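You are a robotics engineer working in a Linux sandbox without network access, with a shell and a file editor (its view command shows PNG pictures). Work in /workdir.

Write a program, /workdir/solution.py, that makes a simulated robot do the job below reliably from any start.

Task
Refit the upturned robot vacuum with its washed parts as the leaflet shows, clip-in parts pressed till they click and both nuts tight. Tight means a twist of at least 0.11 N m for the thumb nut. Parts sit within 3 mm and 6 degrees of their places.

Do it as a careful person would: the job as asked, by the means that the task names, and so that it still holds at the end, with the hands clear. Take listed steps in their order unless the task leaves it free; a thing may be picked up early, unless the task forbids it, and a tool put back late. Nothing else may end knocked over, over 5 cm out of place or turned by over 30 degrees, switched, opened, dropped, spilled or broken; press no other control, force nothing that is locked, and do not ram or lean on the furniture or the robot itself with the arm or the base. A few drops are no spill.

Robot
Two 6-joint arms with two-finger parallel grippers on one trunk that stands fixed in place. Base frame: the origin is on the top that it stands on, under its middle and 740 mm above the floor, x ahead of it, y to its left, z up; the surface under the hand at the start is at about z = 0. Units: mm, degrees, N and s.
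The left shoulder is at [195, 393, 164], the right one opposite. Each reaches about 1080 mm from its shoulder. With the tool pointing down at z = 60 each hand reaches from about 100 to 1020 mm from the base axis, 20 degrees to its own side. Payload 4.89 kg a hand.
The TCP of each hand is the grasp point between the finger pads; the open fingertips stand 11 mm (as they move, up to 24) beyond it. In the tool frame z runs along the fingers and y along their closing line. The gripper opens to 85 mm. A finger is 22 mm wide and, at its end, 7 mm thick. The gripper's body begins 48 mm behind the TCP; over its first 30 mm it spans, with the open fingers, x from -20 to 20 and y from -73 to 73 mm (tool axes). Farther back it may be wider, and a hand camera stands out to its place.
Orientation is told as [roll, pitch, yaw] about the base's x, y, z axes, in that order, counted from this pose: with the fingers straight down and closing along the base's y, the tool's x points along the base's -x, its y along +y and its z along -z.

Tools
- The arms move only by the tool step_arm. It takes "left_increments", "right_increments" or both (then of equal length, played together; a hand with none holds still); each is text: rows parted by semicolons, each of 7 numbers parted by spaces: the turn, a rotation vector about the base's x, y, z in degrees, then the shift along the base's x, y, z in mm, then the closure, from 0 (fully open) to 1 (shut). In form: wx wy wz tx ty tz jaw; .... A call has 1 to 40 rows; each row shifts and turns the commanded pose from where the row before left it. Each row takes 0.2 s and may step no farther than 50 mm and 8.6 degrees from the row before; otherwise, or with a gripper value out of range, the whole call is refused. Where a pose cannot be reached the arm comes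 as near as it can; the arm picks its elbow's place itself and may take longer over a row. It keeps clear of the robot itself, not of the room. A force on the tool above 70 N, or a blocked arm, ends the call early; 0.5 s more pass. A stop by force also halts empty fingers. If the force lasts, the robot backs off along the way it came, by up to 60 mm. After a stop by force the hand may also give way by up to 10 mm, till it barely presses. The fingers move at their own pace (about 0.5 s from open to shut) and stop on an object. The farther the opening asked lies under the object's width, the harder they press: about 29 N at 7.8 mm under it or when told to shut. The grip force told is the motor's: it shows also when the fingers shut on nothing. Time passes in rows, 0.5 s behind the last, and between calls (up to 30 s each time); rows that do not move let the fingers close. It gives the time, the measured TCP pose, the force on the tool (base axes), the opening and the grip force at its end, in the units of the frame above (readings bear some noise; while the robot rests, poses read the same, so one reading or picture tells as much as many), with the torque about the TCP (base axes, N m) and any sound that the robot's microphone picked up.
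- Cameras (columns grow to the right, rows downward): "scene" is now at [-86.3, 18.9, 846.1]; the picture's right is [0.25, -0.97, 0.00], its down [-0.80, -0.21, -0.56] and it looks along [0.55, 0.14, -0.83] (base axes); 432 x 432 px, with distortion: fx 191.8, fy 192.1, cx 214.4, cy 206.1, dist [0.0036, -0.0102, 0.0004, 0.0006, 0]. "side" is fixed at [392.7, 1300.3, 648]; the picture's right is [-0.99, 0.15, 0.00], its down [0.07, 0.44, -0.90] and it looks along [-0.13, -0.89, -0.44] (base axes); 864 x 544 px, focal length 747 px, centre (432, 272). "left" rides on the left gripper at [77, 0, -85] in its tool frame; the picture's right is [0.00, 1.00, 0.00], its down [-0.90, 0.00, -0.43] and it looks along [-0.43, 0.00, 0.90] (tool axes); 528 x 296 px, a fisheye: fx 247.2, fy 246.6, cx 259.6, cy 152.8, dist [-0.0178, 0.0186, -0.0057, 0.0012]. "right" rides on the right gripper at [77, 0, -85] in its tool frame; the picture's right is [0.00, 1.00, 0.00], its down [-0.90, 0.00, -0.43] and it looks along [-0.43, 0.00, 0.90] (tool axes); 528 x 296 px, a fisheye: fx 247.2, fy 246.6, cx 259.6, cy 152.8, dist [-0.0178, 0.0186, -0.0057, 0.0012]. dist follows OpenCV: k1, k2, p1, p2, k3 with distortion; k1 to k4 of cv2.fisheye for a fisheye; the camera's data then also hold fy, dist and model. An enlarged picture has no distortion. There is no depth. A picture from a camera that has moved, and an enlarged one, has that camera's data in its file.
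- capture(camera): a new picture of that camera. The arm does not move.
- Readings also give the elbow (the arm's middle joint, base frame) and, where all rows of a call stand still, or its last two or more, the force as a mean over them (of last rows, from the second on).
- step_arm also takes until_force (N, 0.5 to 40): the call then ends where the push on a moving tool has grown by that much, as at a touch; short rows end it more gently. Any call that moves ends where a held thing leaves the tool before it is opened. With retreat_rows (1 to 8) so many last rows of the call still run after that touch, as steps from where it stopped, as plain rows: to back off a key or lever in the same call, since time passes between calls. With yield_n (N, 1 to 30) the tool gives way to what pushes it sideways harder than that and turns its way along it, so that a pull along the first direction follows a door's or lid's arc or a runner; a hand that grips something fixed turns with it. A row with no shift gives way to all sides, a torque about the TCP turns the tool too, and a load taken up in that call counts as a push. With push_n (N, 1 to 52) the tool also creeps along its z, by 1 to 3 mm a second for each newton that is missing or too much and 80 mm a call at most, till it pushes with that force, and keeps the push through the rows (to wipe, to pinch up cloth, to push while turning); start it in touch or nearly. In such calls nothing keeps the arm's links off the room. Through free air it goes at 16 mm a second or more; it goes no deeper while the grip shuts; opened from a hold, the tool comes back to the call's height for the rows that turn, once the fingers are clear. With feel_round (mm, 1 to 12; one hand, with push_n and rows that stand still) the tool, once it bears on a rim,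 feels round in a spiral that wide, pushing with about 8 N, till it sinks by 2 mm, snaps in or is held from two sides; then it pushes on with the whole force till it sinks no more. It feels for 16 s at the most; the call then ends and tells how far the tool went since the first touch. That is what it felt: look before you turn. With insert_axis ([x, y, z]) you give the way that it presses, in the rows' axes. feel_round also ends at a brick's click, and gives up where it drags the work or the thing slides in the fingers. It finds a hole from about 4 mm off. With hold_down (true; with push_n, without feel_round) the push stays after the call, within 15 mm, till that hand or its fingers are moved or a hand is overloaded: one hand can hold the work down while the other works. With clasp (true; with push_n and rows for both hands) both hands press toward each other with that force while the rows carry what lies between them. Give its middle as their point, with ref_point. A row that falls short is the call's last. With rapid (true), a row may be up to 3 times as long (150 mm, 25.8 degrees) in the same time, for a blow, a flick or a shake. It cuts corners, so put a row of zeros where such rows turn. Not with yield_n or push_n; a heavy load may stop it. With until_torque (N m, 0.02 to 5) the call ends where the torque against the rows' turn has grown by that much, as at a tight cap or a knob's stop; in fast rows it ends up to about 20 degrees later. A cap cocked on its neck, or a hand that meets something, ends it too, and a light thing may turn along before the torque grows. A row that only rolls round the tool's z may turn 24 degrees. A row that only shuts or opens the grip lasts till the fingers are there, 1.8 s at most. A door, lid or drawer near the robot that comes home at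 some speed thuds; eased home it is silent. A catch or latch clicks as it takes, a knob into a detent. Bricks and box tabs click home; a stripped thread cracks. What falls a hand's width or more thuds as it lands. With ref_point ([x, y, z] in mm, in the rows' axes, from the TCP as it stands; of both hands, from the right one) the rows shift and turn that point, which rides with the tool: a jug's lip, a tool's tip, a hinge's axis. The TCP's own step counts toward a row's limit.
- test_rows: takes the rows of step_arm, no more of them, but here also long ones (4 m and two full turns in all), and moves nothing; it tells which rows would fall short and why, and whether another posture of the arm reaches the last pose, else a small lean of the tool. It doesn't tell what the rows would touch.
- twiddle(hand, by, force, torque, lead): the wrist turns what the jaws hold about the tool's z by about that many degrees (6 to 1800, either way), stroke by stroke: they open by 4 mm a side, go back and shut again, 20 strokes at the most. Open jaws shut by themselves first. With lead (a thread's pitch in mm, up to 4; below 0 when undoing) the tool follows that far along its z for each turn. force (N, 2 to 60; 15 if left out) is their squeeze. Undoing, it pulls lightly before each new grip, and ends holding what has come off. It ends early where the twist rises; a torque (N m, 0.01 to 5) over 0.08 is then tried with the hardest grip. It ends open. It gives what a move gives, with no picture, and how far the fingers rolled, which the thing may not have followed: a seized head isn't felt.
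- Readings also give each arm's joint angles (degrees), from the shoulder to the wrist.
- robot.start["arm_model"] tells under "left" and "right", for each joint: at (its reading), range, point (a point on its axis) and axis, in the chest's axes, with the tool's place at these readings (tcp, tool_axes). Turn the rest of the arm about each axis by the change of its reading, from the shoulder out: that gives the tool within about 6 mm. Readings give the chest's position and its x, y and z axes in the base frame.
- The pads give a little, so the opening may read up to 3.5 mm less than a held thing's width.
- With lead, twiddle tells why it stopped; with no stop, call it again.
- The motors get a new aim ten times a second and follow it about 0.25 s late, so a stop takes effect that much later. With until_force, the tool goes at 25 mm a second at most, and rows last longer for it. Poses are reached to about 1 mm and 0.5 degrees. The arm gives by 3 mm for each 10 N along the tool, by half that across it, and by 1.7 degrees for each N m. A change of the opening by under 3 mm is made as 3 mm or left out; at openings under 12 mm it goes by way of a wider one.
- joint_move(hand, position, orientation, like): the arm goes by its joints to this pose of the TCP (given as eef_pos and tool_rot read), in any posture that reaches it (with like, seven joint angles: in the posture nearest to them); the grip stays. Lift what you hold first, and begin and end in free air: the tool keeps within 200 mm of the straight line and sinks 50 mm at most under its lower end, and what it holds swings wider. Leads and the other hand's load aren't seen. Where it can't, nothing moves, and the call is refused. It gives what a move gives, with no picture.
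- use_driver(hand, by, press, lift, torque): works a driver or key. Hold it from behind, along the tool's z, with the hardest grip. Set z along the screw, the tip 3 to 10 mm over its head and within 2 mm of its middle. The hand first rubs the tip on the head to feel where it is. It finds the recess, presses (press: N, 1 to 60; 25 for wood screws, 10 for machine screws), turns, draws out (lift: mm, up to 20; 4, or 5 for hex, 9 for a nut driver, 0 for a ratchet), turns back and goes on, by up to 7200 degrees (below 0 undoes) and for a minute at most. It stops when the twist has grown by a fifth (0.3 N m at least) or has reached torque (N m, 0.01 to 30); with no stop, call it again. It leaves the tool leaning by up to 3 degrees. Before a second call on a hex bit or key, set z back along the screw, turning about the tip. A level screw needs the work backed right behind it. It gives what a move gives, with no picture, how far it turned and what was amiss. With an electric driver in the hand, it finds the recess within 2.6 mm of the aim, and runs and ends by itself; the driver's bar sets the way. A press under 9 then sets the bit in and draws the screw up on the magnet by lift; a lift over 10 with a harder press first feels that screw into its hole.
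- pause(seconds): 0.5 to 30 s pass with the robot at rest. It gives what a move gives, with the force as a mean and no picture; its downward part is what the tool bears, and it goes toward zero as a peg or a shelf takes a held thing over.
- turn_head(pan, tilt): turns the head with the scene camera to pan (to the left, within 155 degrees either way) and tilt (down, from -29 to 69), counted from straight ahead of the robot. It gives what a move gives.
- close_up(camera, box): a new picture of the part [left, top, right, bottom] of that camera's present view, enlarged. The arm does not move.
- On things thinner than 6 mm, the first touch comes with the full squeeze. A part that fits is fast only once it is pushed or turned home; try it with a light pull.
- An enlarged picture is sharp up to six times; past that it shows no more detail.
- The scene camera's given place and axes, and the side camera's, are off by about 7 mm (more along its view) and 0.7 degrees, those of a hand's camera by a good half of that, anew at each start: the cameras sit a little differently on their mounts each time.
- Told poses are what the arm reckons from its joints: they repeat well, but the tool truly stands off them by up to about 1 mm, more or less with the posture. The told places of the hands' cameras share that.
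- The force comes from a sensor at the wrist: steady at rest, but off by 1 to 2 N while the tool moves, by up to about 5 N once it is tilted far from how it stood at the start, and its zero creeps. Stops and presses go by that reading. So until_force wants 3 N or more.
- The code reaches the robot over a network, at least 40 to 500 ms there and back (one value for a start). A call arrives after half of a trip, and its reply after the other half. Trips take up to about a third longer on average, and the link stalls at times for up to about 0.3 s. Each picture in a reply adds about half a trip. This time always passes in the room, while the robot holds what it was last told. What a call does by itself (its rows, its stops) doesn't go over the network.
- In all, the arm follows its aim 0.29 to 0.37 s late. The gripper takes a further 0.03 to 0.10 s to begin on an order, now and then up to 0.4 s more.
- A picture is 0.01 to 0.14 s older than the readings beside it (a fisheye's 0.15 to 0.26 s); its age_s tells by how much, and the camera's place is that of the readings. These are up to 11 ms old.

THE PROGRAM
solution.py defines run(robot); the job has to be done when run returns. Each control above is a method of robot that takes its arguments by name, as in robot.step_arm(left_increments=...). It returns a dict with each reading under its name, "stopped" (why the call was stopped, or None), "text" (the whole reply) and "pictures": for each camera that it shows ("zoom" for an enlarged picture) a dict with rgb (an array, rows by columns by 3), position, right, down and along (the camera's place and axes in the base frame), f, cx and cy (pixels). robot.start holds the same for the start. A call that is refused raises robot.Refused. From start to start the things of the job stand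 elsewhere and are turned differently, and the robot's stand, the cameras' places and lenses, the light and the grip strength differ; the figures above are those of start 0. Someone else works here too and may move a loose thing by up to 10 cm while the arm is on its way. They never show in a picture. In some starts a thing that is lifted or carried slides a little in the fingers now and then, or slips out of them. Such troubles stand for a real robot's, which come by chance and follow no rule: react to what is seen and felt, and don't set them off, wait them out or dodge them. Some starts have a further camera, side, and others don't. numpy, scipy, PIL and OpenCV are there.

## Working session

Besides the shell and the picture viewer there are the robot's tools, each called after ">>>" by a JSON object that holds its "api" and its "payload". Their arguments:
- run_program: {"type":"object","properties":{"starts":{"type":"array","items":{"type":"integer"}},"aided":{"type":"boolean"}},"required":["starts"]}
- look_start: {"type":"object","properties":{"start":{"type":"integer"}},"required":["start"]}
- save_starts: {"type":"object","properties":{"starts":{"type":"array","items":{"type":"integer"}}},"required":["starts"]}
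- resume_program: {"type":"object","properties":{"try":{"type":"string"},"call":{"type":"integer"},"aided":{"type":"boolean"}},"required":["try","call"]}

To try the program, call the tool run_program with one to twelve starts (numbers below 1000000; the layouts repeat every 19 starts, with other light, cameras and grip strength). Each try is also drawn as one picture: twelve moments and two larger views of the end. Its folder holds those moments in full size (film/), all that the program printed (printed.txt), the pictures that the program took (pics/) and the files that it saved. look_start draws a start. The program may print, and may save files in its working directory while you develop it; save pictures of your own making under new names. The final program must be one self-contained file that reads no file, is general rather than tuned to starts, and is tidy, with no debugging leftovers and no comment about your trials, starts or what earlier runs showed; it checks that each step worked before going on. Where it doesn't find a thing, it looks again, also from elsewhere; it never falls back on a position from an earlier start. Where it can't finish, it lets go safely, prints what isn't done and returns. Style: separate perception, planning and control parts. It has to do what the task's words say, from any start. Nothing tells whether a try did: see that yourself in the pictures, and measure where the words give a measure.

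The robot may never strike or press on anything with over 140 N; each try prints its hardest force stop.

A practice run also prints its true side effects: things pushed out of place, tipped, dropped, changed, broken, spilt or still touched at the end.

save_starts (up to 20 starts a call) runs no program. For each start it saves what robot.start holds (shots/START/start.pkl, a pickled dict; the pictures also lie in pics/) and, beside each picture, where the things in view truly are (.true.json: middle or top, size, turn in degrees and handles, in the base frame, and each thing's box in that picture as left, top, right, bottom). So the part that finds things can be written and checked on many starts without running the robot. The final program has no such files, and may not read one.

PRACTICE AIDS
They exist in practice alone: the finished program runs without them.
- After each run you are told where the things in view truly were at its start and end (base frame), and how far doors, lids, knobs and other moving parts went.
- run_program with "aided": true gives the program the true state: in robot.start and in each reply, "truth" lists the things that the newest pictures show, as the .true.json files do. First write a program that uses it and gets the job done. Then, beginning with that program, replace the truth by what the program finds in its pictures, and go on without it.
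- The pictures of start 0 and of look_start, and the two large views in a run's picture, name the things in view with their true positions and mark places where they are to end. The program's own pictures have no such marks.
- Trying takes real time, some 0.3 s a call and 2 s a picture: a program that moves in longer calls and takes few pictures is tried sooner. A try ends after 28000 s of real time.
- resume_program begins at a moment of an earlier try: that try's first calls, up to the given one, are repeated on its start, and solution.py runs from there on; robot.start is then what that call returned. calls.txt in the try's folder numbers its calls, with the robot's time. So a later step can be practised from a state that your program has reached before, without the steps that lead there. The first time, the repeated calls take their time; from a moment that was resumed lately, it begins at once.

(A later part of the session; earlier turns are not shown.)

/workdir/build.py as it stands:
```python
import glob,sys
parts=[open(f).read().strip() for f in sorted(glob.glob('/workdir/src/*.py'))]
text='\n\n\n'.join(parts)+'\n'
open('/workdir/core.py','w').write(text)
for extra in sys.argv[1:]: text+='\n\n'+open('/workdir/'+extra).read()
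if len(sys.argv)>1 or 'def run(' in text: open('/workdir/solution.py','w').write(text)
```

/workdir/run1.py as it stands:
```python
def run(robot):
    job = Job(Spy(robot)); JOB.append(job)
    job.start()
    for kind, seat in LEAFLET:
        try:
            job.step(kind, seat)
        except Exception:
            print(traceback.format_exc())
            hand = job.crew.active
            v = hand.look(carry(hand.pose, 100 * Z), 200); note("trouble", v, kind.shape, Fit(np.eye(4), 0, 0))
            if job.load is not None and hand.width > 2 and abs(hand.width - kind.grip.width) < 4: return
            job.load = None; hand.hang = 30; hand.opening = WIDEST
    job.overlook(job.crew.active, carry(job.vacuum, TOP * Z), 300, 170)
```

```bash
cd /workdir; grep -v "rough\|calibration" runs/015_start1/printed.txt | cut -c1-330 | head -150
```

```text
  [1] vacuum [356.1  97.4   1.9  -0.1] tilt 0.2 s0.85 n491 c0.80
== battery pack (78, 0, 24) #11 t=18
right mount [ 1.53  3.26  2.11 -0.1   0.18 -0.11] vacuum [359.8 100.2   0.3  -0. ] strays 0.22
  [8] spot battery pack [262.3 489.6   4.7   2.6] tilt 0.0 s0.98 n86 c0.51
  tool [262.6 483.4  67.5  92.6] lean 15 right
  [9] between battery pack [262.5 490.2   5.1   2.6] tilt 0.0 s1.00 n54 c0.66
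  width 6.0 grip 43.0 slack [ 0.51 -0.01 -0.22] force [0.2, 0.4, 0.7]
  [10] held battery pack [436.9 119.6 111.4 179.9] tilt 1.6 s1.00 n37 c0.44
  in hand moved [ 0.23  0.62  0.59 -0.32  1.57  0.19] width 6.0
  [11] anchor [359.7 100.1   0.2  -0. ] tilt 0.0 s0.97 n259 c0.80
  over the seat [ 0.27  0.17  0.34 -0.07 -0.03 -0.15]
  lowered True #41 [-0.3  0.2  1.2 -0.3  0.1 -0.2] [0.3, -1.1, -1.3] clicks 0 6.0
  pressed True #42 [ 0.1  1.   0.3 -0.7  0.1 -0.3] [-0.3, -1.0, 1.6] clicks 0 6.0
  [12] seated battery pack [439.2 100.6  28.5 179.8] tilt 1.4 s0.90 n75 c0.80
  seated off [ 1.53  0.51  4.33  0.32 -1.39 -0.14]
== battery cover (78, 0, 62.0) #46 t=81
  drag from 1.3976756268118464 [-0.3, 0.1, 1.5] 40 -45 15
  pressed [-0.9, -0.4, 4.2]
  dragged [-2.3, -0.2, 5.7]
  [14] spot battery cover [238.2 483.3   4.1   5.2] tilt 0.1 s1.00 n64 c0.74
  tool [238.7 477.8  33.5  95.2] lean 15 right
  [15] between battery cover [238.5 483.3   4.6   4.9] tilt 0.0 s1.00 n39 c0.75
  width 48.0 grip 35.3 slack [-0.04  0.76 -0.31] force [0.4, 0.2, 0.8]
  [16] held battery cover [437.  120.4 111.9 179.8] tilt 0.2 s1.00 n23 c0.57
  in hand moved [-0.43  0.19 -0.03 -0.01  0.06  0.02] width 48.0
  [17] anchor [359.9 100.1   0.3  -0. ] tilt 0.0 s0.98 n245 c0.80
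  over the seat [-0.36 -0.31 -0.51  0.14 -0.19 -0.16]
  lowered True #82 [ 0.  -0.1  1.3  0.1 -0.1 -0.2] [0.2, 0.0, 0.9] clicks 0 48.0
  pressed True #83 [-0.2 -0.4 -0.   0.  -0.  -0.1] [-0.1, 0.0, 1.7] clicks 0 48.0
  [18] seated battery cover [437.9 100.1  63.  179.9] tilt 0.8 s0.84 n54 c0.80
  seated off [-0.   -0.01  0.76  0.83  0.01 -0.1 ]
== green roller (-21, 0, 48.5) #87 t=136
  [20] spot green roller [325.9 457.5   4.7   2.5] tilt 0.0 s0.96 n77 c0.67
  tool [326.2 451.4  39.3  92.5] lean 15 right
  [21] between green roller [326.  457.4   5.    2.3] tilt 0.0 s1.00 n49 c0.73
  width 27.9 grip 42.8 slack [ 0.56 -0.19 -0.87] force [0.3, 0.2, 1.1]
  [22] held green roller [338.1 121.2 113.1 179.8] tilt 0.5 s1.00 n37 c0.79
  in hand moved [-0.47  0.32 -1.47 -0.01 -0.49 -0.02] width 27.6
  [23] anchor [359.8 100.3   0.2   0. ] tilt 0.0 s0.97 n286 c0.80
  over the seat [-0.17 -0.1  -0.13 -0.01 -0.08 -0.16]
  lowered short 7.602400264450438 False #102 [-0.1 -0.   7.3 -0.  -0.1 -0.2] [0.1, -0.4, 0.0] clicks 0 27.6
  touched True #106 [-0.4 -0.4  0.5 -0.  -0.2 -0.2] [-0.1, 0.1, 0.8] clicks 0 29.7
  pushed True #107 [ 0.2  0.5  0.5 -0.1 -0.2 -0.2] [0.6, 0.3, 1.7] clicks 0 29.7
  [24] seated green roller [ 338.8  100.2   49.5 -179.9] tilt 0.2 s0.93 n71 c0.80
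  seated off [ 0.02 -0.15  0.78  0.18  0.    0.07]
== orange roller (21, 0, 48.5) #110 t=186
left mount [-1.76  3.34 -4.46 -0.13  0.06  0.06] vacuum [360.1 100.4  -0.1  -0. ] strays 0.29
  [31] spot orange roller [380.8 459.8   4.5   2.6] tilt 0.1 s0.95 n77 c0.76
  tool [380.8 459.8  37.1  92.6] lean 0 left
  [32] between orange roller [380.9 459.9   4.8   2.6] tilt 0.0 s0.96 n56 c0.73
  width 27.9 grip 43.1 slack [ 0.42 -0.42 -0.42] force [0.1, -0.1, 0.7]
  [33] held orange roller [381.2 120.  111.6 180. ] tilt 0.2 s0.95 n41 c0.69
  in hand moved [-0.23 -0.01 -0.02 -0.    0.06  0.03] width 27.9
  [34] anchor [359.9 100.5  -0.2  -0. ] tilt 0.0 s0.98 n369 c0.80
  over the seat [ 0.25  0.34  0.66  0.14  0.1  -0.02]
  lowered short 5.661149708805965 False #145 [-0.   0.1  5.8  0.1  0.1 -0. ] [-0.1, 0.1, 0.5] clicks 0 27.9
  touched True #150 [ 0.   0.4  0.8 -0.1 -0.2  0.1] [0.1, 0.9, 1.4] clicks 0 29.7
  pushed True #151 [ 0.8 -0.1  0.8 -0.1 -0.1  0.1] [0.2, -0.5, 2.7] clicks 0 29.7
  [35] seated orange roller [381.4 100.8  48.9 179.7] tilt 0.1 s0.71 n54 c0.80
  seated off [ 0.56  0.34  0.62 -0.09  0.02 -0.26]
== roller guard (0, 0, 62.0) #154 t=274
  [37] spot roller guard [463.8 463.6   3.9   2.3] tilt 0.3 s0.92 n185 c0.82
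  tool [ 466.7  391.7   33.7 -177.7] lean 0 left
  [38] between roller guard [ 464.   463.6    4.  -177.5] tilt 0.1 s0.92 n123 c0.81
  width 8.1 grip 43.8 slack [-0.85 -0.38  0.13] force [0.0, 0.3, 0.9]
  [39] held roller guard [380.3 101.1 112.  179.9] tilt 0.3 s0.93 n111 c0.87
  in hand moved [-0.31  0.28  0.21  0.15 -0.17  0.12] width 8.1
  [40] anchor [360.7 100.9  -0.   -0. ] tilt 0.1 s0.93 n355 c0.80
  over the seat [-0.02  0.1   0.22 -0.05 -0.26 -0.11]
  lowered True #167 [ 0.3  0.1  1.3 -0.  -0.3 -0.1] [-0.1, 0.1, 2.1] clicks 0 8.1
  pressed True #168 [ 0.6 -0.2  0.9  0.1 -0.3 -0. ] [-0.7, 0.3, 3.6] clicks 0 8.1
  [41] seated roller guard [ 360.8  100.8   63.  -179.8] tilt 0.1 s0.97 n164 c0.80
  seated off [ 0.13 -0.01  1.03 -0.06 -0.08  0.18]
== drive module (0, -112, 39.4) #173 t=311
  [43] spot drive module [237.  327.4   5.2   2.5] tilt 0.1 s0.86 n108 c0.59
  tool [ 237.   327.4   57.8 -177.5] lean 0 right
  [44] between drive module [236.8 326.6   5.5   0.8] tilt 0.0 s0.82 n64 c0.25
  width 18.0 grip 34.1 slack [ 0.11 -0.27 -1.01] force [-0.5, 0.5, 0.9]
  [45] held drive module [380.5 -11.3 112.1  -0. ] tilt 0.3 s0.87 n51 c0.43
  in hand moved [-0.39  0.38  0.01  0.   -0.12  0.04] width 18.0
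  [46] anchor [360.4 100.5   0.4   0. ] tilt 0.0 s0.90 n248 c0.80
  over the seat [-0.3  -0.31  0.49 -0.2  -0.22 -0.06]
  lowered True #190 [-0.1  0.2 15.5 -0.2 -0.3 -0.1] [0.5, 1.2, -4.2] clicks 0 18.0
  pressed False #191 [ 0.1  0.1  3.2 -0.3 -0.2 -0.1] [-2.3, -1.8, 9.4] clicks 0 18.0
  [47] seated drive module [358.5 -11.7  44.2  -2.2] tilt 0.1 s0.74 n35 c0.80
  seated off [-1.96 -0.18  4.41 -0.05 -0.09 -2.23]
== drive module (0, 112, 39.4) #196 t=364
  [49] spot drive module [233.8 393.2   5.    2.5] tilt 0.1 s0.88 n95 c0.78
  tool [ 240.1  393.5   59.5 -177.5] lean 15 right
  [50] between drive module [233.4 393.9   5.1   3.3] tilt 0.0 s0.79 n51 c0.79
  width 18.0 grip 33.9 slack [-0.09  0.92 -0.44] force [0.2, -0.1, 1.2]
  [51] held drive module [380.4 212.2 112.1  -0.3] tilt 0.3 s0.81 n32 c0.51
  in hand moved [-0.03  0.37  0.01 -0.04  0.    0.03] width 18.0
  [52] anchor [360.1 100.4   0.4   0. ] tilt 0.0 s0.95 n232 c0.80
  over the seat [ 0.13 -0.59 -0.09 -0.26 -0.19 -0.27]
  lowered True #210 [-0.2  0.3 15.5 -0.2 -0.3 -0.3] [0.7, 0.2, -4.8] clicks 0 18.0
  pressed False #211 [ 0.2  0.2  2.5 -0.3 -0.1 -0.3] [-0.6, -0.9, 9.2] clicks 0 18.0
  [53] seated drive module [359.3 212.7  44.3   0.9] tilt 0.2 s0.79 n41 c0.80
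  seated off [-0.77  0.23  4.46  0.18 -0.04  0.85]
== dust cup (-94, 0, 24) #216 t=402
  [55] spot dust cup [ 503.4 -155.7    4.6    0.3] tilt 0.1 s0.99 n167 c0.45
  [56] spot dust cup [ 503.4 -155.7    4.3    0.4] tilt 0.1 s0.99 n171 c0.61
  tool [ 503.4 -155.7   66.5 -179.6] lean 0 right
  [57] between dust cup [ 503.5 -155.7    4.7    0.4] tilt 0.2 s0.99 n130 c0.56
  width 6.0 grip 42.2 slack [-0.07  0.5  -0.77] force [0.1, -0.4, 0.2]
  [58] held dust cup [285.6 100.8 111.2  -0.2] tilt 0.4 s0.99 n119 c0.92
  in hand moved [ 0.2  -0.02 -0.08  0.01 -0.12 -0.06] width 6.0
  [59] anchor [360.4 100.4   0.4  -0. ] tilt 0.0 s0.90 n172 c0.80
  over the seat [-0.21  0.48 -0.02  0.19 -0.32 -0.23]
  lowered True #233 [-0.4  0.2  0.3  0.1 -0.3 -0.2] [0.0, 0.4, 0.8] clicks 0 6.0
  pressed True #234 [-0.1  0.7  0.3  0.2 -0.3 -0.2] [0.2, 0.4, 1.9] clicks 0 6.0
  [60] seated dust cup [266.2 101.6  25.5  -0. ] tilt 0.7 s0.98 n135 c0.80
  seated off [-0.17  1.14  1.16  0.55  0.43 -0.03]
== pleated filter (-94, -26, 27) #238 t=443
  [62] spot pleated filter [ 423.4 -216.8    4.1   -0.2] tilt 0.1 s1.00 n80 c0.74
  tool [ 423.4 -216.8   67.1   89.8] lean 0 right
  [63] between pleated filter [ 423.4 -216.7    4.2    0.1] tilt 0.1 s1.00 n69 c0.61
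  width 36.0 grip 43.4 slack [0.32 0.59 0.24] force [0.1, -0.2, 0.3]
  [64] held pleated filter [266.   95.2 116.6 179.9] tilt 0.5 s0.99 n46 c0.92
  in hand moved [-0.59  0.38  0.03  0.04 -0.24  0.07] width 36.0
  [65] anchor [360.  100.4   0.6  -0.1] tilt 0.0 s0.93 n242 c0.80
  over the seat [ 0.16  0.02 -0.05 -0.16  0.26  0.02]
  lowered True #254 [ 0.6 -0.3  0.7 -0.2  0.3  0. ] [0.3, -0.1, 1.4] clicks 0 36.0
  pressed True #255 [1.  0.7 0.6 0.  0.1 0. ] [-0.3, 0.2, 1.5] clicks 0 36.0
  [66] seated pleated filter [265.9  70.8  35.1 178.9] tilt 0.2 s0.79 n39 c0.80
  seated off [-0.06 -3.82  7.51 -0.14 -0.16 -1.05]
== foam filter (-94, 26, 27) #260 t=487
  [68] spot foam filter [ 422.9 -131.8    4.3    0.3] tilt 0.1 s1.00 n80 c0.94
  tool [ 422.9 -131.8   67.3   90.3] lean 0 right
  [69] between foam filter [ 423.2 -132.3    4.4    1.2] tilt 0.0 s0.03 n2 c0.22
  not between the fingers -0.03320415552803979
  [70] spot foam filter [ 397.2 -157.8    4.4   33.4] tilt 0.0 s0.17 n15 c0.36
  [71] spot foam filter [ 398.9 -206.4    4.4    0.2] tilt 0.1 s0.96 n59 c0.66
  [72] spot foam filter [ 398.8 -206.7    4.4    0.3] tilt 0.1 s1.00 n80 c0.91
  tool [ 398.8 -206.7   67.4   90.3] lean 0 right
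  [73] between foam filter [ 398.8 -206.2    4.3    0.3] tilt 0.1 s0.97 n67 c0.69
  width 28.5 grip 5.1 slack [ 0.72 -0.67 -0.3 ] force [-0.2, 0.4, 3.0]
  [74] held foam filter [267.  162.8  93.5 179.8] tilt 3.6 s0.68 n37 c0.78
  in hand moved [-16.43  -0.2   24.29  -0.02  -3.48  -0.16] width 28.5
  [75] anchor [359.8 100.3   0.5  -0.1] tilt 0.0 s0.88 n226 c0.80
  over the seat [ 0.45 -0.6   0.33  0.28  0.03 -0.13]
  lowered True #287 [ 0.8  0.1 25.9  0.3  0.  -0.1] [-0.3, 0.1, 0.0] clicks 0 28.5
  pressed False #288 [ 0.5  0.6  9.9  0.5 -0.1 -0.1] [0.8, 1.9, 5.3] clicks 0 28.5
  touched True #292 [ 0.5 -0.3 27.2 -0.1 -0.4  0. ] [-0.1, -0.3, 0.2] clicks 0 8.1
  pushed False #293 [ 0.2 -0.5 12.6 -0.  -0.4  0. ] [-0.6, -2.6, 7.8] clicks 0 8.1
  [76] seated foam filter [266.1 125.6  28.3 179.9] tilt 0.1 s0.37 n18 c0.80
  seated off [ 0.25 -0.85  0.79  0.06  0.05  0.  ]
== dust lid (-94, 0, 62.0) #296 t=556
  [78] spot dust lid [ 504.1 -280.8    2.6    0.4] tilt 0.0 s1.00 n67 c0.69
  tool [ 504.1 -280.8   29.9   90.4] lean 0 right
```

```bash
cd /workdir && ls && wc -l src/* dev.py run1.py build.py && cat src/10_geometry.py src/20_models.py
```

```text
build.py
core.py
dbg.py
dev.py
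ex1.py
ex10.py
ex11.py
ex2.py
ex3.py
ex4.py
ex5.py
ex6.py
ex7.py
ex8.py
ex9.py
fitparts.py
fitstud.py
fitvac.py
fitvac2.py
floors.py
geo.py
lib0.py
mont.py
mount0.pkl
pics
rimfit.py
run1.py
runs
shots
solution.py
src
start0
t_search.py
tab.py
tab2.py
vac.pkl
vac2.pkl
  218 src/10_geometry.py
  185 src/20_models.py
  273 src/30_perception.py
   89 src/40_planning.py
  164 src/50_control.py
  281 src/60_job.py
   32 dev.py
   13 run1.py
    6 build.py
 1261 total
"""Refits the upturned robot vacuum with its washed parts, in the leaflet's order.

Units are mm, degrees and N. Poses are 4 x 4 matrices. The vacuum's frame stands on the table
under its middle, with x toward the castor; a part's frame is under its middle, turned as fitted.
"""
from dataclasses import dataclass
from functools import cached_property

import cv2
import numpy as np
from scipy.spatial.transform import Rotation

# ======================================================================================
# Geometry
# ======================================================================================

X, Y, Z = np.eye(3)


def unit(v):
    return v / np.maximum(np.linalg.norm(v, axis=-1, keepdims=True), 1e-12)


def twist(six):
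    """The pose given by a shift and a rotation vector."""
    pose = np.eye(4)
    pose[:3, :3] = cv2.Rodrigues(np.radians(np.asarray(six[3:], float)))[0]
    pose[:3, 3] = six[:3]
    return pose


def shift(x=0.0, y=0.0, z=0.0):
    return twist([x, y, z, 0, 0, 0])


def spin(axis, degrees):
    return twist([0, 0, 0, *(axis * degrees)])


def invert(pose):
    return np.linalg.inv(pose)


def carry(pose, points):
    return points @ pose[:3, :3].T + pose[:3, 3]


def difference(a, b):
    """Shift and rotation vector, in the common frame's axes, that lead from pose a to pose b."""
    turn = Rotation.from_matrix(b[:3, :3] @ a[:3, :3].T).as_rotvec(degrees=True)
    return np.r_[b[:3, 3] - a[:3, 3], turn]


def stepped(pose, six):
    """The pose shifted, and turned about its own origin, in the common frame's axes."""
    result = twist([0, 0, 0, *six[3:]]) @ pose
    result[:3, 3] = pose[:3, 3] + six[:3]
    return result


def raised(pose, height):
    return shift(z=height) @ pose


def heading(pose):
    return np.degrees(np.arctan2(pose[1, 0], pose[0, 0]))


def tilt(pose):
    return np.degrees(np.arccos(np.clip(pose[2, 2], -1, 1)))


def wrap(angle, period=360):
    return (angle + period / 2) % period - period / 2


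def level(pose):
    return shift(*pose[:3, 3]) @ spin(Z, heading(pose))


class Shape:
    """Boxes, drums and balls, with points on the edges that show in a picture."""

    def __init__(self):
        self.edges, self.boxes, self.drums, self.balls, self.spots = [], [], [], [], []

    def _edge(self, points, tangent, face1, face2, rounding, weight):
        ones = np.ones((len(points), 1))
        self.edges.append(np.hstack([points, ones * tangent, ones * face1, ones * face2,
                                     ones * rounding, ones * weight]))

    def line(self, a, b, face1, face2, rounding=0.0, weight=1.0):
        a, b = np.array(a, float), np.array(b, float)
        count = int(np.clip(np.linalg.norm(b - a) / 3, 4, 20))
        along = (np.arange(count)[:, None] + 1) / (count + 1)
        self._edge(a + along * (b - a), unit(b - a), face1, face2, rounding, weight)
        return self

    def rim(self, x, y, z, size_x, size_y):
        """The upper edge of a rectangular pocket."""
        a, b = size_x / 2, size_y / 2
        for k in (1, -1):
            self.line([x + k * a, y - b, z], [x + k * a, y + b, z], Z, -k * X)
            self.line([x - a, y + k * b, z], [x + a, y + k * b, z], Z, -k * Y)
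        return self

    def circle(self, centre, axis, radius, up=1, out=1, weight=1.0):
        u = unit(np.cross(axis, [0.3, 0.5, 0.8]))
        angles = np.linspace(0, 2 * np.pi, int(np.clip(2.5 * radius, 16, 160)), endpoint=False)[:, None]
        radial = np.cos(angles) * u + np.sin(angles) * np.cross(axis, u)
        self._edge(centre + radius * radial, np.cross(axis, radial), axis * up, radial * out, 0, weight)
        return self

    def block(self, low, high):
        """A box that hides things but has no edges of its own."""
        low, high = np.array(low, float), np.array(high, float)
        self.boxes.append((np.minimum(low, high), np.maximum(low, high)))
        return self

    def box(self, x, y, size_x, size_y, bottom, top, rounding=0.8, foot=0.4):
        centre, half = np.array([x, y, (bottom + top) / 2]), np.array([size_x, size_y, top - bottom]) / 2
        self.block(centre - half, centre + half)
        core = np.diag(half - rounding)
        for i, j, k in ((0, 1, 2), (1, 2, 0), (2, 0, 1)):
            for a, b in ((1, 1), (1, -1), (-1, 1), (-1, -1)):
                offset = a * core[j] + b * core[k]
                weight = foot if offset[2] < 0 else 1.0
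                if weight:
                    self.line(centre + offset - core[i], centre + offset + core[i],
                              a * np.eye(3)[j], b * np.eye(3)[k], rounding, weight)
        return self

    def drum(self, centre, axis, radius, start, end, weights=(0.4, 1.0), side=1.0):
        centre = np.array(centre, float)
        self.drums.append((centre, axis, radius, start, end, side))
        for place, up, weight in zip((start, end), (-1, 1), weights):
            if weight:
                self.circle(centre + place * axis, axis, radius, up, 1, weight)
        return self

    def ball(self, centre, radius):
        self.balls.append((np.array(centre, float), radius))
        return self

    def paint(self, colour, points):
        """Notes points at which the shape shows a colour."""
        self.spots.append((colour, np.array(points, float)))
        return self

    def add(self, other, offset, above, weight):
        """Joins another shape to this one; only its edges above a height are kept."""
        edges = np.vstack(other.edges)
        edges[:, :3] += offset
        edges[:, 13] *= weight
        self.edges.append(edges[edges[:, 2] > above])
        self.boxes += [(low + offset, high + offset) for low, high in other.boxes]
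        self.drums += [(centre + offset, *rest, weight * side) for centre, *rest, side in other.drums]
        self.balls += [(centre + offset, radius) for centre, radius in other.balls]
        return self

    @property
    def radius(self):
        return np.linalg.norm(np.vstack(self.edges)[:, :2], axis=1).max()

    def hides(self, points, eye, margin=-0.35):
        """Which points lie behind the shape, grown by the margin, as seen from the eye."""
        ray, hidden = eye - points, np.zeros(len(points), bool)
        with np.errstate(all="ignore"):
            for low, high in self.boxes:
                a, b = (low - margin - points) / ray, (high + margin - points) / ray
                enter, leave = np.minimum(a, b).max(1), np.maximum(a, b).min(1)
                hidden |= (leave > enter) & (leave > 0) & (enter < 1)
            for centre, axis, radius, start, end, _ in self.drums:
                height, rise = (points - centre) @ axis, ray @ axis
                p, d = points - centre - np.outer(height, axis), ray - np.outer(rise, axis)
                dd, pd = (d * d).sum(1), (p * d).sum(1)
                root = np.sqrt(pd ** 2 - dd * ((p * p).sum(1) - (radius + margin) ** 2))
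                a, b = (start - margin - height) / rise, (end + margin - height) / rise
                enter = np.maximum((-pd - root) / dd, np.minimum(a, b))
                leave = np.minimum((-pd + root) / dd, np.maximum(a, b))
                hidden |= (leave > enter) & (leave > 0) & (enter < 1)
            for centre, radius in self.balls:
                p = points - centre
                dd, pd = (ray * ray).sum(1), (p * ray).sum(1)
                hidden |= np.sqrt(pd ** 2 - dd * ((p * p).sum(1) - (radius + margin) ** 2)) > pd
        return hidden

    def outline(self, eye):
        """Points, tangents and weights of the edges and silhouettes seen from the eye."""
        edges = np.vstack(self.edges)
        core, tangent, face1, face2 = (edges[:, i:i + 3] for i in (0, 3, 6, 9))
        sight, corner = unit(eye - core), unit(face1 + face2)
        facing1, facing2 = (sight * face1).sum(1), (sight * face2).sum(1)
        across = unit(np.cross(tangent, sight))
        across *= np.sign((across * corner).sum(1))[:, None]
        crease = (facing1 > 0) & (facing2 > 0)
        points = [core + edges[:, 12:13] * np.where(crease[:, None], corner, across)]
        tangents = [tangent]
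        weights = [edges[:, 13] * np.where(crease, 0.6, 1.0) * (np.maximum(facing1, facing2) > 0.1)]
        for centre, axis, radius, start, end, weight in self.drums:
            toward = eye - centre - ((eye - centre) @ axis) * axis
            cosine, toward = radius / max(np.linalg.norm(toward), 1e-6), unit(toward)
            count = int(np.clip((end - start) / 2, 3, 24))
            along = np.linspace(start, end, count + 2)[1:-1, None] * axis
            for side in (1, -1) if cosine < 0.6 else ():
                radial = cosine * toward + side * np.sqrt(1 - cosine ** 2) * np.cross(axis, toward)
                points.append(centre + radius * radial + along)
                tangents.append(np.tile(axis, (count, 1)))
                weights.append(np.full(count, weight))
        for centre, radius in self.balls:
            cosine, toward = radius / np.linalg.norm(eye - centre), unit(eye - centre)
            ring = Shape().circle(centre + radius * cosine * toward, toward, radius * np.sqrt(1 - cosine ** 2))
            points.append(ring.edges[0][:, :3])
            tangents.append(ring.edges[0][:, 3:6])
            weights.append(ring.edges[0][:, 13])
        points, tangents, weights = np.vstack(points), np.vstack(tangents), np.concatenate(weights)
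        seen = (weights > 0) & ~self.hides(points, eye)
        return points[seen], tangents[seen], weights[seen]
# ======================================================================================
# The vacuum, its parts and the leaflet's order
# ======================================================================================

TRAY, TOP, LEDGE = 4.3, 66.0, 62.0      # heights of a tray's floor, the vacuum's underside and its ledges
ORIGIN = (0, 0, 0)

# Colours as logarithms against the grey of the bench: brightness, red over green, blue over green.
DARK, WHITE, PALE = (-0.9, 0.0, 0.08), (0.15, 0.07, 0.0), (0.25, 0.05, -0.05)
BLUE, NAVY, SLATE = (-0.1, -0.12, 0.4), (-0.45, -0.5, 0.42), (-0.3, -0.1, 0.1)
GREEN, TEAL, YELLOW = (-0.4, -0.7, -0.55), (-0.6, -0.9, -0.05), (-0.35, 0.12, -1.2)
ORANGE, RED = (-0.35, 0.6, -0.8), (-0.65, 1.2, -0.3)


def grid(xs, ys, z):
    return [(x, y, z) for x in xs for y in ys]


def wreath(radius, z, count=8):
    angles = np.linspace(0, 2 * np.pi, count, endpoint=False)
    return np.c_[radius * np.cos(angles), radius * np.sin(angles), np.full(count, z)]


def vacuum_shape():
    shape = Shape().circle(TOP * Z, Z, 151.9, weight=0.4)
    shape.rim(-94, 0, TOP, 55.4, 115.4).rim(-94, 0, LEDGE, 45.4, 105.4)
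    shape.rim(78, 0, TOP, 49.4, 85.4).rim(78, 0, LEDGE, 37.4, 71.4)
    shape.rim(0, 0, TOP, 93.4, 153.4).rim(127, 0, TOP, 11, 11)
    for k in (1, -1):
        shape.rim(21 * k, 0, LEDGE, 30.2, 129.4).rim(0, 112 * k, TOP, 77.4, 35.4)
        shape.rim(-79, 97 * k, TOP, 11, 11).rim(122.2, 35 * k, TOP + 0.3, 11.7, 18)
        shape.drum((89, 89 * k, 0), Z, 4, TOP, 91, (0.4, 0))
    return shape


def battery_shape():
    shape = Shape().box(0, 0, 36, 70, 0, 35).box(0, 0, 6, 28, 34, 47.5, foot=0)
    return shape.paint(BLUE, grid((-12, 12), (-28, -20, 20, 28), 35))


def cover_shape():
    return Shape().box(0, 0, 48, 84, 0, 16).paint(DARK, grid((-18, 0, 18), (-35, 0, 35), 16))


def roller_shape(colour):
    shape = Shape().drum((0, 0, 14), Y, 14, -58, 58, (0.7, 0.7)).drum((0, 0, 14), Y, 8, -64, 64, (0.7, 0.7))
    return shape.paint(colour, grid((-5, 5), (-46, -23, 0, 23, 46), 26))


def guard_shape():
    shape = Shape()
    for k in (1, -1):
        shape.box(42 * k, 0, 8, 152, 0, 13.5).box(0, 72 * k, 92, 8, 0, 13.5)
    return shape.paint(TEAL, grid((-42, 42), (-55, -20, 20, 55), 13.5) + grid((-25, 25), (-72, 72), 13.5))


def drive_shape():
    shape = Shape().box(0, 0, 76, 34, 0, 26.6)
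    shape.drum((0, 0, 25), Y, 26.2, -7.3, 7.3, (0.3, 0.3), 0.3).drum((0, 0, 25), Y, 16, -9, 9, (1, 1), 0)
    return shape.paint(DARK, grid((-32, 32), (-12, 0, 12), 26.6) + [(0, 0, 51)])


def cup_shape():
    shape = Shape().box(0, 0, 44, 104, 0, 36.4).rim(0, 0, 36.4, 38.4, 98.5)
    shape.box(0, 0, 38, 5.7, 35, 53.3, foot=0)
    return shape.paint(SLATE, grid((-10, 10), (-40, -20, 20, 40), 36.4))


def filter_shape(colour):
    return Shape().box(0, 0, 36, 44, 0, 48.5).paint(colour, grid((-14, 0, 14), (-19.5, 19.5), 48.5))


def lid_shape():
    return Shape().box(0, 0, 54, 114, 0, 22).paint(RED, grid((-22, 22), (-48, -16, 16, 48), 22))


def castor_shape():
    shape = Shape().drum(ORIGIN, Z, 14, 16.4, 27.4, (0.7, 0.7)).ball((0, 0, 29.4), 11)
    return shape.paint(WHITE, wreath(4, 39.6)).paint(DARK, wreath(12.7, 27.4))


def brush_shape():
    shape = Shape().drum(ORIGIN, Z, 13, 0, 14.5).circle(14.5 * Z, Z, 4.7, out=-1)
    for angle in (0, 120, 240):
        arm = spin(Z, angle)
        for k in (1, -1):
            shape.line(*carry(arm, np.array([[22, 2 * k, 3], [36, 4 * k, 3]])), Z, Z, weight=0.5)
        shape.paint(DARK, carry(arm, np.array([[28, 0, 3], [33, 0, 3]])))
    return shape.paint(ORANGE, wreath(9, 14.5))


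def nut_shape():
    shape = Shape().drum(ORIGIN, Z, 12, 0, 12).circle(12 * Z, Z, 4.5, out=-1, weight=0.5)
    return shape.paint(DARK, np.vstack([wreath(8, 12), wreath(1, 12, 3)]))


def disc_shape():
    shape = Shape().drum(ORIGIN, Z, 26, 17.25, 25.25, (0.7, 1)).drum(ORIGIN, Z, 9, 25.25, 31.7, (0.3, 0.3), 0.3)
    return shape.paint(WHITE, wreath(20, 25.25))


def pad_shape():
    shape = Shape().drum(ORIGIN, Z, 27, 3, 9, (1, 1)).drum(ORIGIN, Z, 24, 0, 12, (0, 0.3), 0)
    return shape.circle(12 * Z, Z, 9.7, out=-1).paint(NAVY, wreath(18, 12))


def hand_shape(opening):
    """The fingers, in the tool's frame."""
    shape, half, tip = Shape(), opening / 2, fingertip(opening)
    for k in (1, -1):
        shape.block((-11, k * half, tip - 38), (11, k * (half + 7), tip))
        shape.block((-11, k * (half + 5), tip - 38), (11, k * (half + 14), tip - 9))
        shape.block((-14, k * (half + 5), -50), (14, k * (half + 26), tip - 30))
        shape.block((-20, 0, -80), (20, k * 73, tip - 52))
    return shape


def fingertip(opening):
    """How far the fingertips stand beyond the TCP."""
    return np.interp(opening, (0, 10, 25, 40, 55, 70, 85), (24.1, 24.3, 23.8, 22.7, 20.1, 16.5, 11.0))


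@dataclass(frozen=True)
class Touch:
    """Where the fingertips go on a part."""
    tip: tuple          # in the part's frame
    turn: float         # of the closing line, from the part's y
    width: float        # between the pads


@dataclass(frozen=True)
class Kind:
    name: str
    shape: Shape
    period: float       # the turn that brings the part onto itself; 0 if it is round
    grip: Touch
    push: Touch         # to press it home after letting go
    entry: float        # height of its foot when it meets its guide
    floor: float = TOP  # the fingertips stay above this
    clips: bool = True
    squeeze: float = 9
    leans: tuple = (0, 15, 30)
    turns: tuple = (0,)     # of a round part's grip at its seat


BATTERY = Kind("battery pack", battery_shape(), 180, Touch((0, 0, 36.5), 90, 6), Touch((0, 0, 35), 90, 14), TOP, floor=55)
COVER = Kind("battery cover", cover_shape(), 180, Touch((0, 0, 6), 90, 48), Touch((0, 0, 16), 0, 20), TOP)
GREEN_ROLLER, ORANGE_ROLLER = (
    Kind(name, roller_shape(colour), 180, Touch((0, 0, 9), 90, 28), Touch((0, 0, 28), 0, 30), LEDGE, floor=LEDGE)
    for name, colour in (("green roller", GREEN), ("orange roller", ORANGE)))
GUARD = Kind("roller guard", guard_shape(), 180, Touch((0, 72, 5.5), 0, 8), Touch((0, 0, 13.5), 90, 77), TOP)
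DRIVE = Kind("drive module", drive_shape(), 180, Touch((0, 0, 28.5), 0, 18), Touch((0, 0, 26.6), 0, 22), TOP)
CUP = Kind("dust cup", cup_shape(), 180, Touch((0, 0, 38), 0, 5.7), Touch((0, 0, 53.3), 0, 0), TOP, floor=55)
PLEATED, FOAM = (
    Kind(name, filter_shape(colour), 180, Touch((0, 0, 40), 90, 36), Touch((0, 0, 48.5), 0, 8), 77.5)
    for name, colour in (("pleated filter", PALE), ("foam filter", YELLOW)))
LID = Kind("dust lid", lid_shape(), 180, Touch((0, 0, 7), 90, 54), Touch((0, 0, 22), 90, 32), TOP)
CASTOR = Kind("castor", castor_shape(), 0, Touch((0, 0, 18.4), 0, 28), Touch((0, 0, 40.4), 0, 0), TOP, leans=(0,))
BRUSH = Kind("side brush", brush_shape(), 120, Touch((0, 0, 6.5), 0, 26), Touch((0, 0, 14.5), 0, 12), 92, leans=(0,))
NUT = Kind("thumb nut", nut_shape(), 0, Touch((0, 0, 2.5), 0, 24), None, 92, clips=False, leans=(0,))
DISC = Kind("mop disc", disc_shape(), 0, Touch((0, 0, 26.3), 0, 18), Touch((0, 0, 25.25), 0, 24), TOP, leans=(0,))
PAD = Kind("mop pad", pad_shape(), 0, Touch((0, 0, 2), 0, 54), Touch((0, 0, 12), 90, 28), 82, leans=(0,), turns=(90, -90))

LEAFLET = (     # each part with its seat in the vacuum's frame
    (BATTERY, (78, 0, 24)),
    (COVER, (78, 0, LEDGE)),
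    (GREEN_ROLLER, (-21, 0, 48.5)),
    (ORANGE_ROLLER, (21, 0, 48.5)),
    (GUARD, (0, 0, LEDGE)),
    (DRIVE, (0, -112, 39.4)),
    (DRIVE, (0, 112, 39.4)),
    (CUP, (-94, 0, 24)),
    (PLEATED, (-94, -26, 27)),
    (FOAM, (-94, 26, 27)),
    (LID, (-94, 0, LEDGE)),
    (CASTOR, (127, 0, 49.6)),
    (BRUSH, (89, -89, TOP)),
    (BRUSH, (89, 89, TOP)),
    (NUT, (89, -89, 80.5)),
    (NUT, (89, 89, 80.5)),
    (DISC, (-79, -97, 48.75)),
    (DISC, (-79, 97, 48.75)),
    (PAD, (-79, -97, 74)),
    (PAD, (-79, 97, 74)),
)
```

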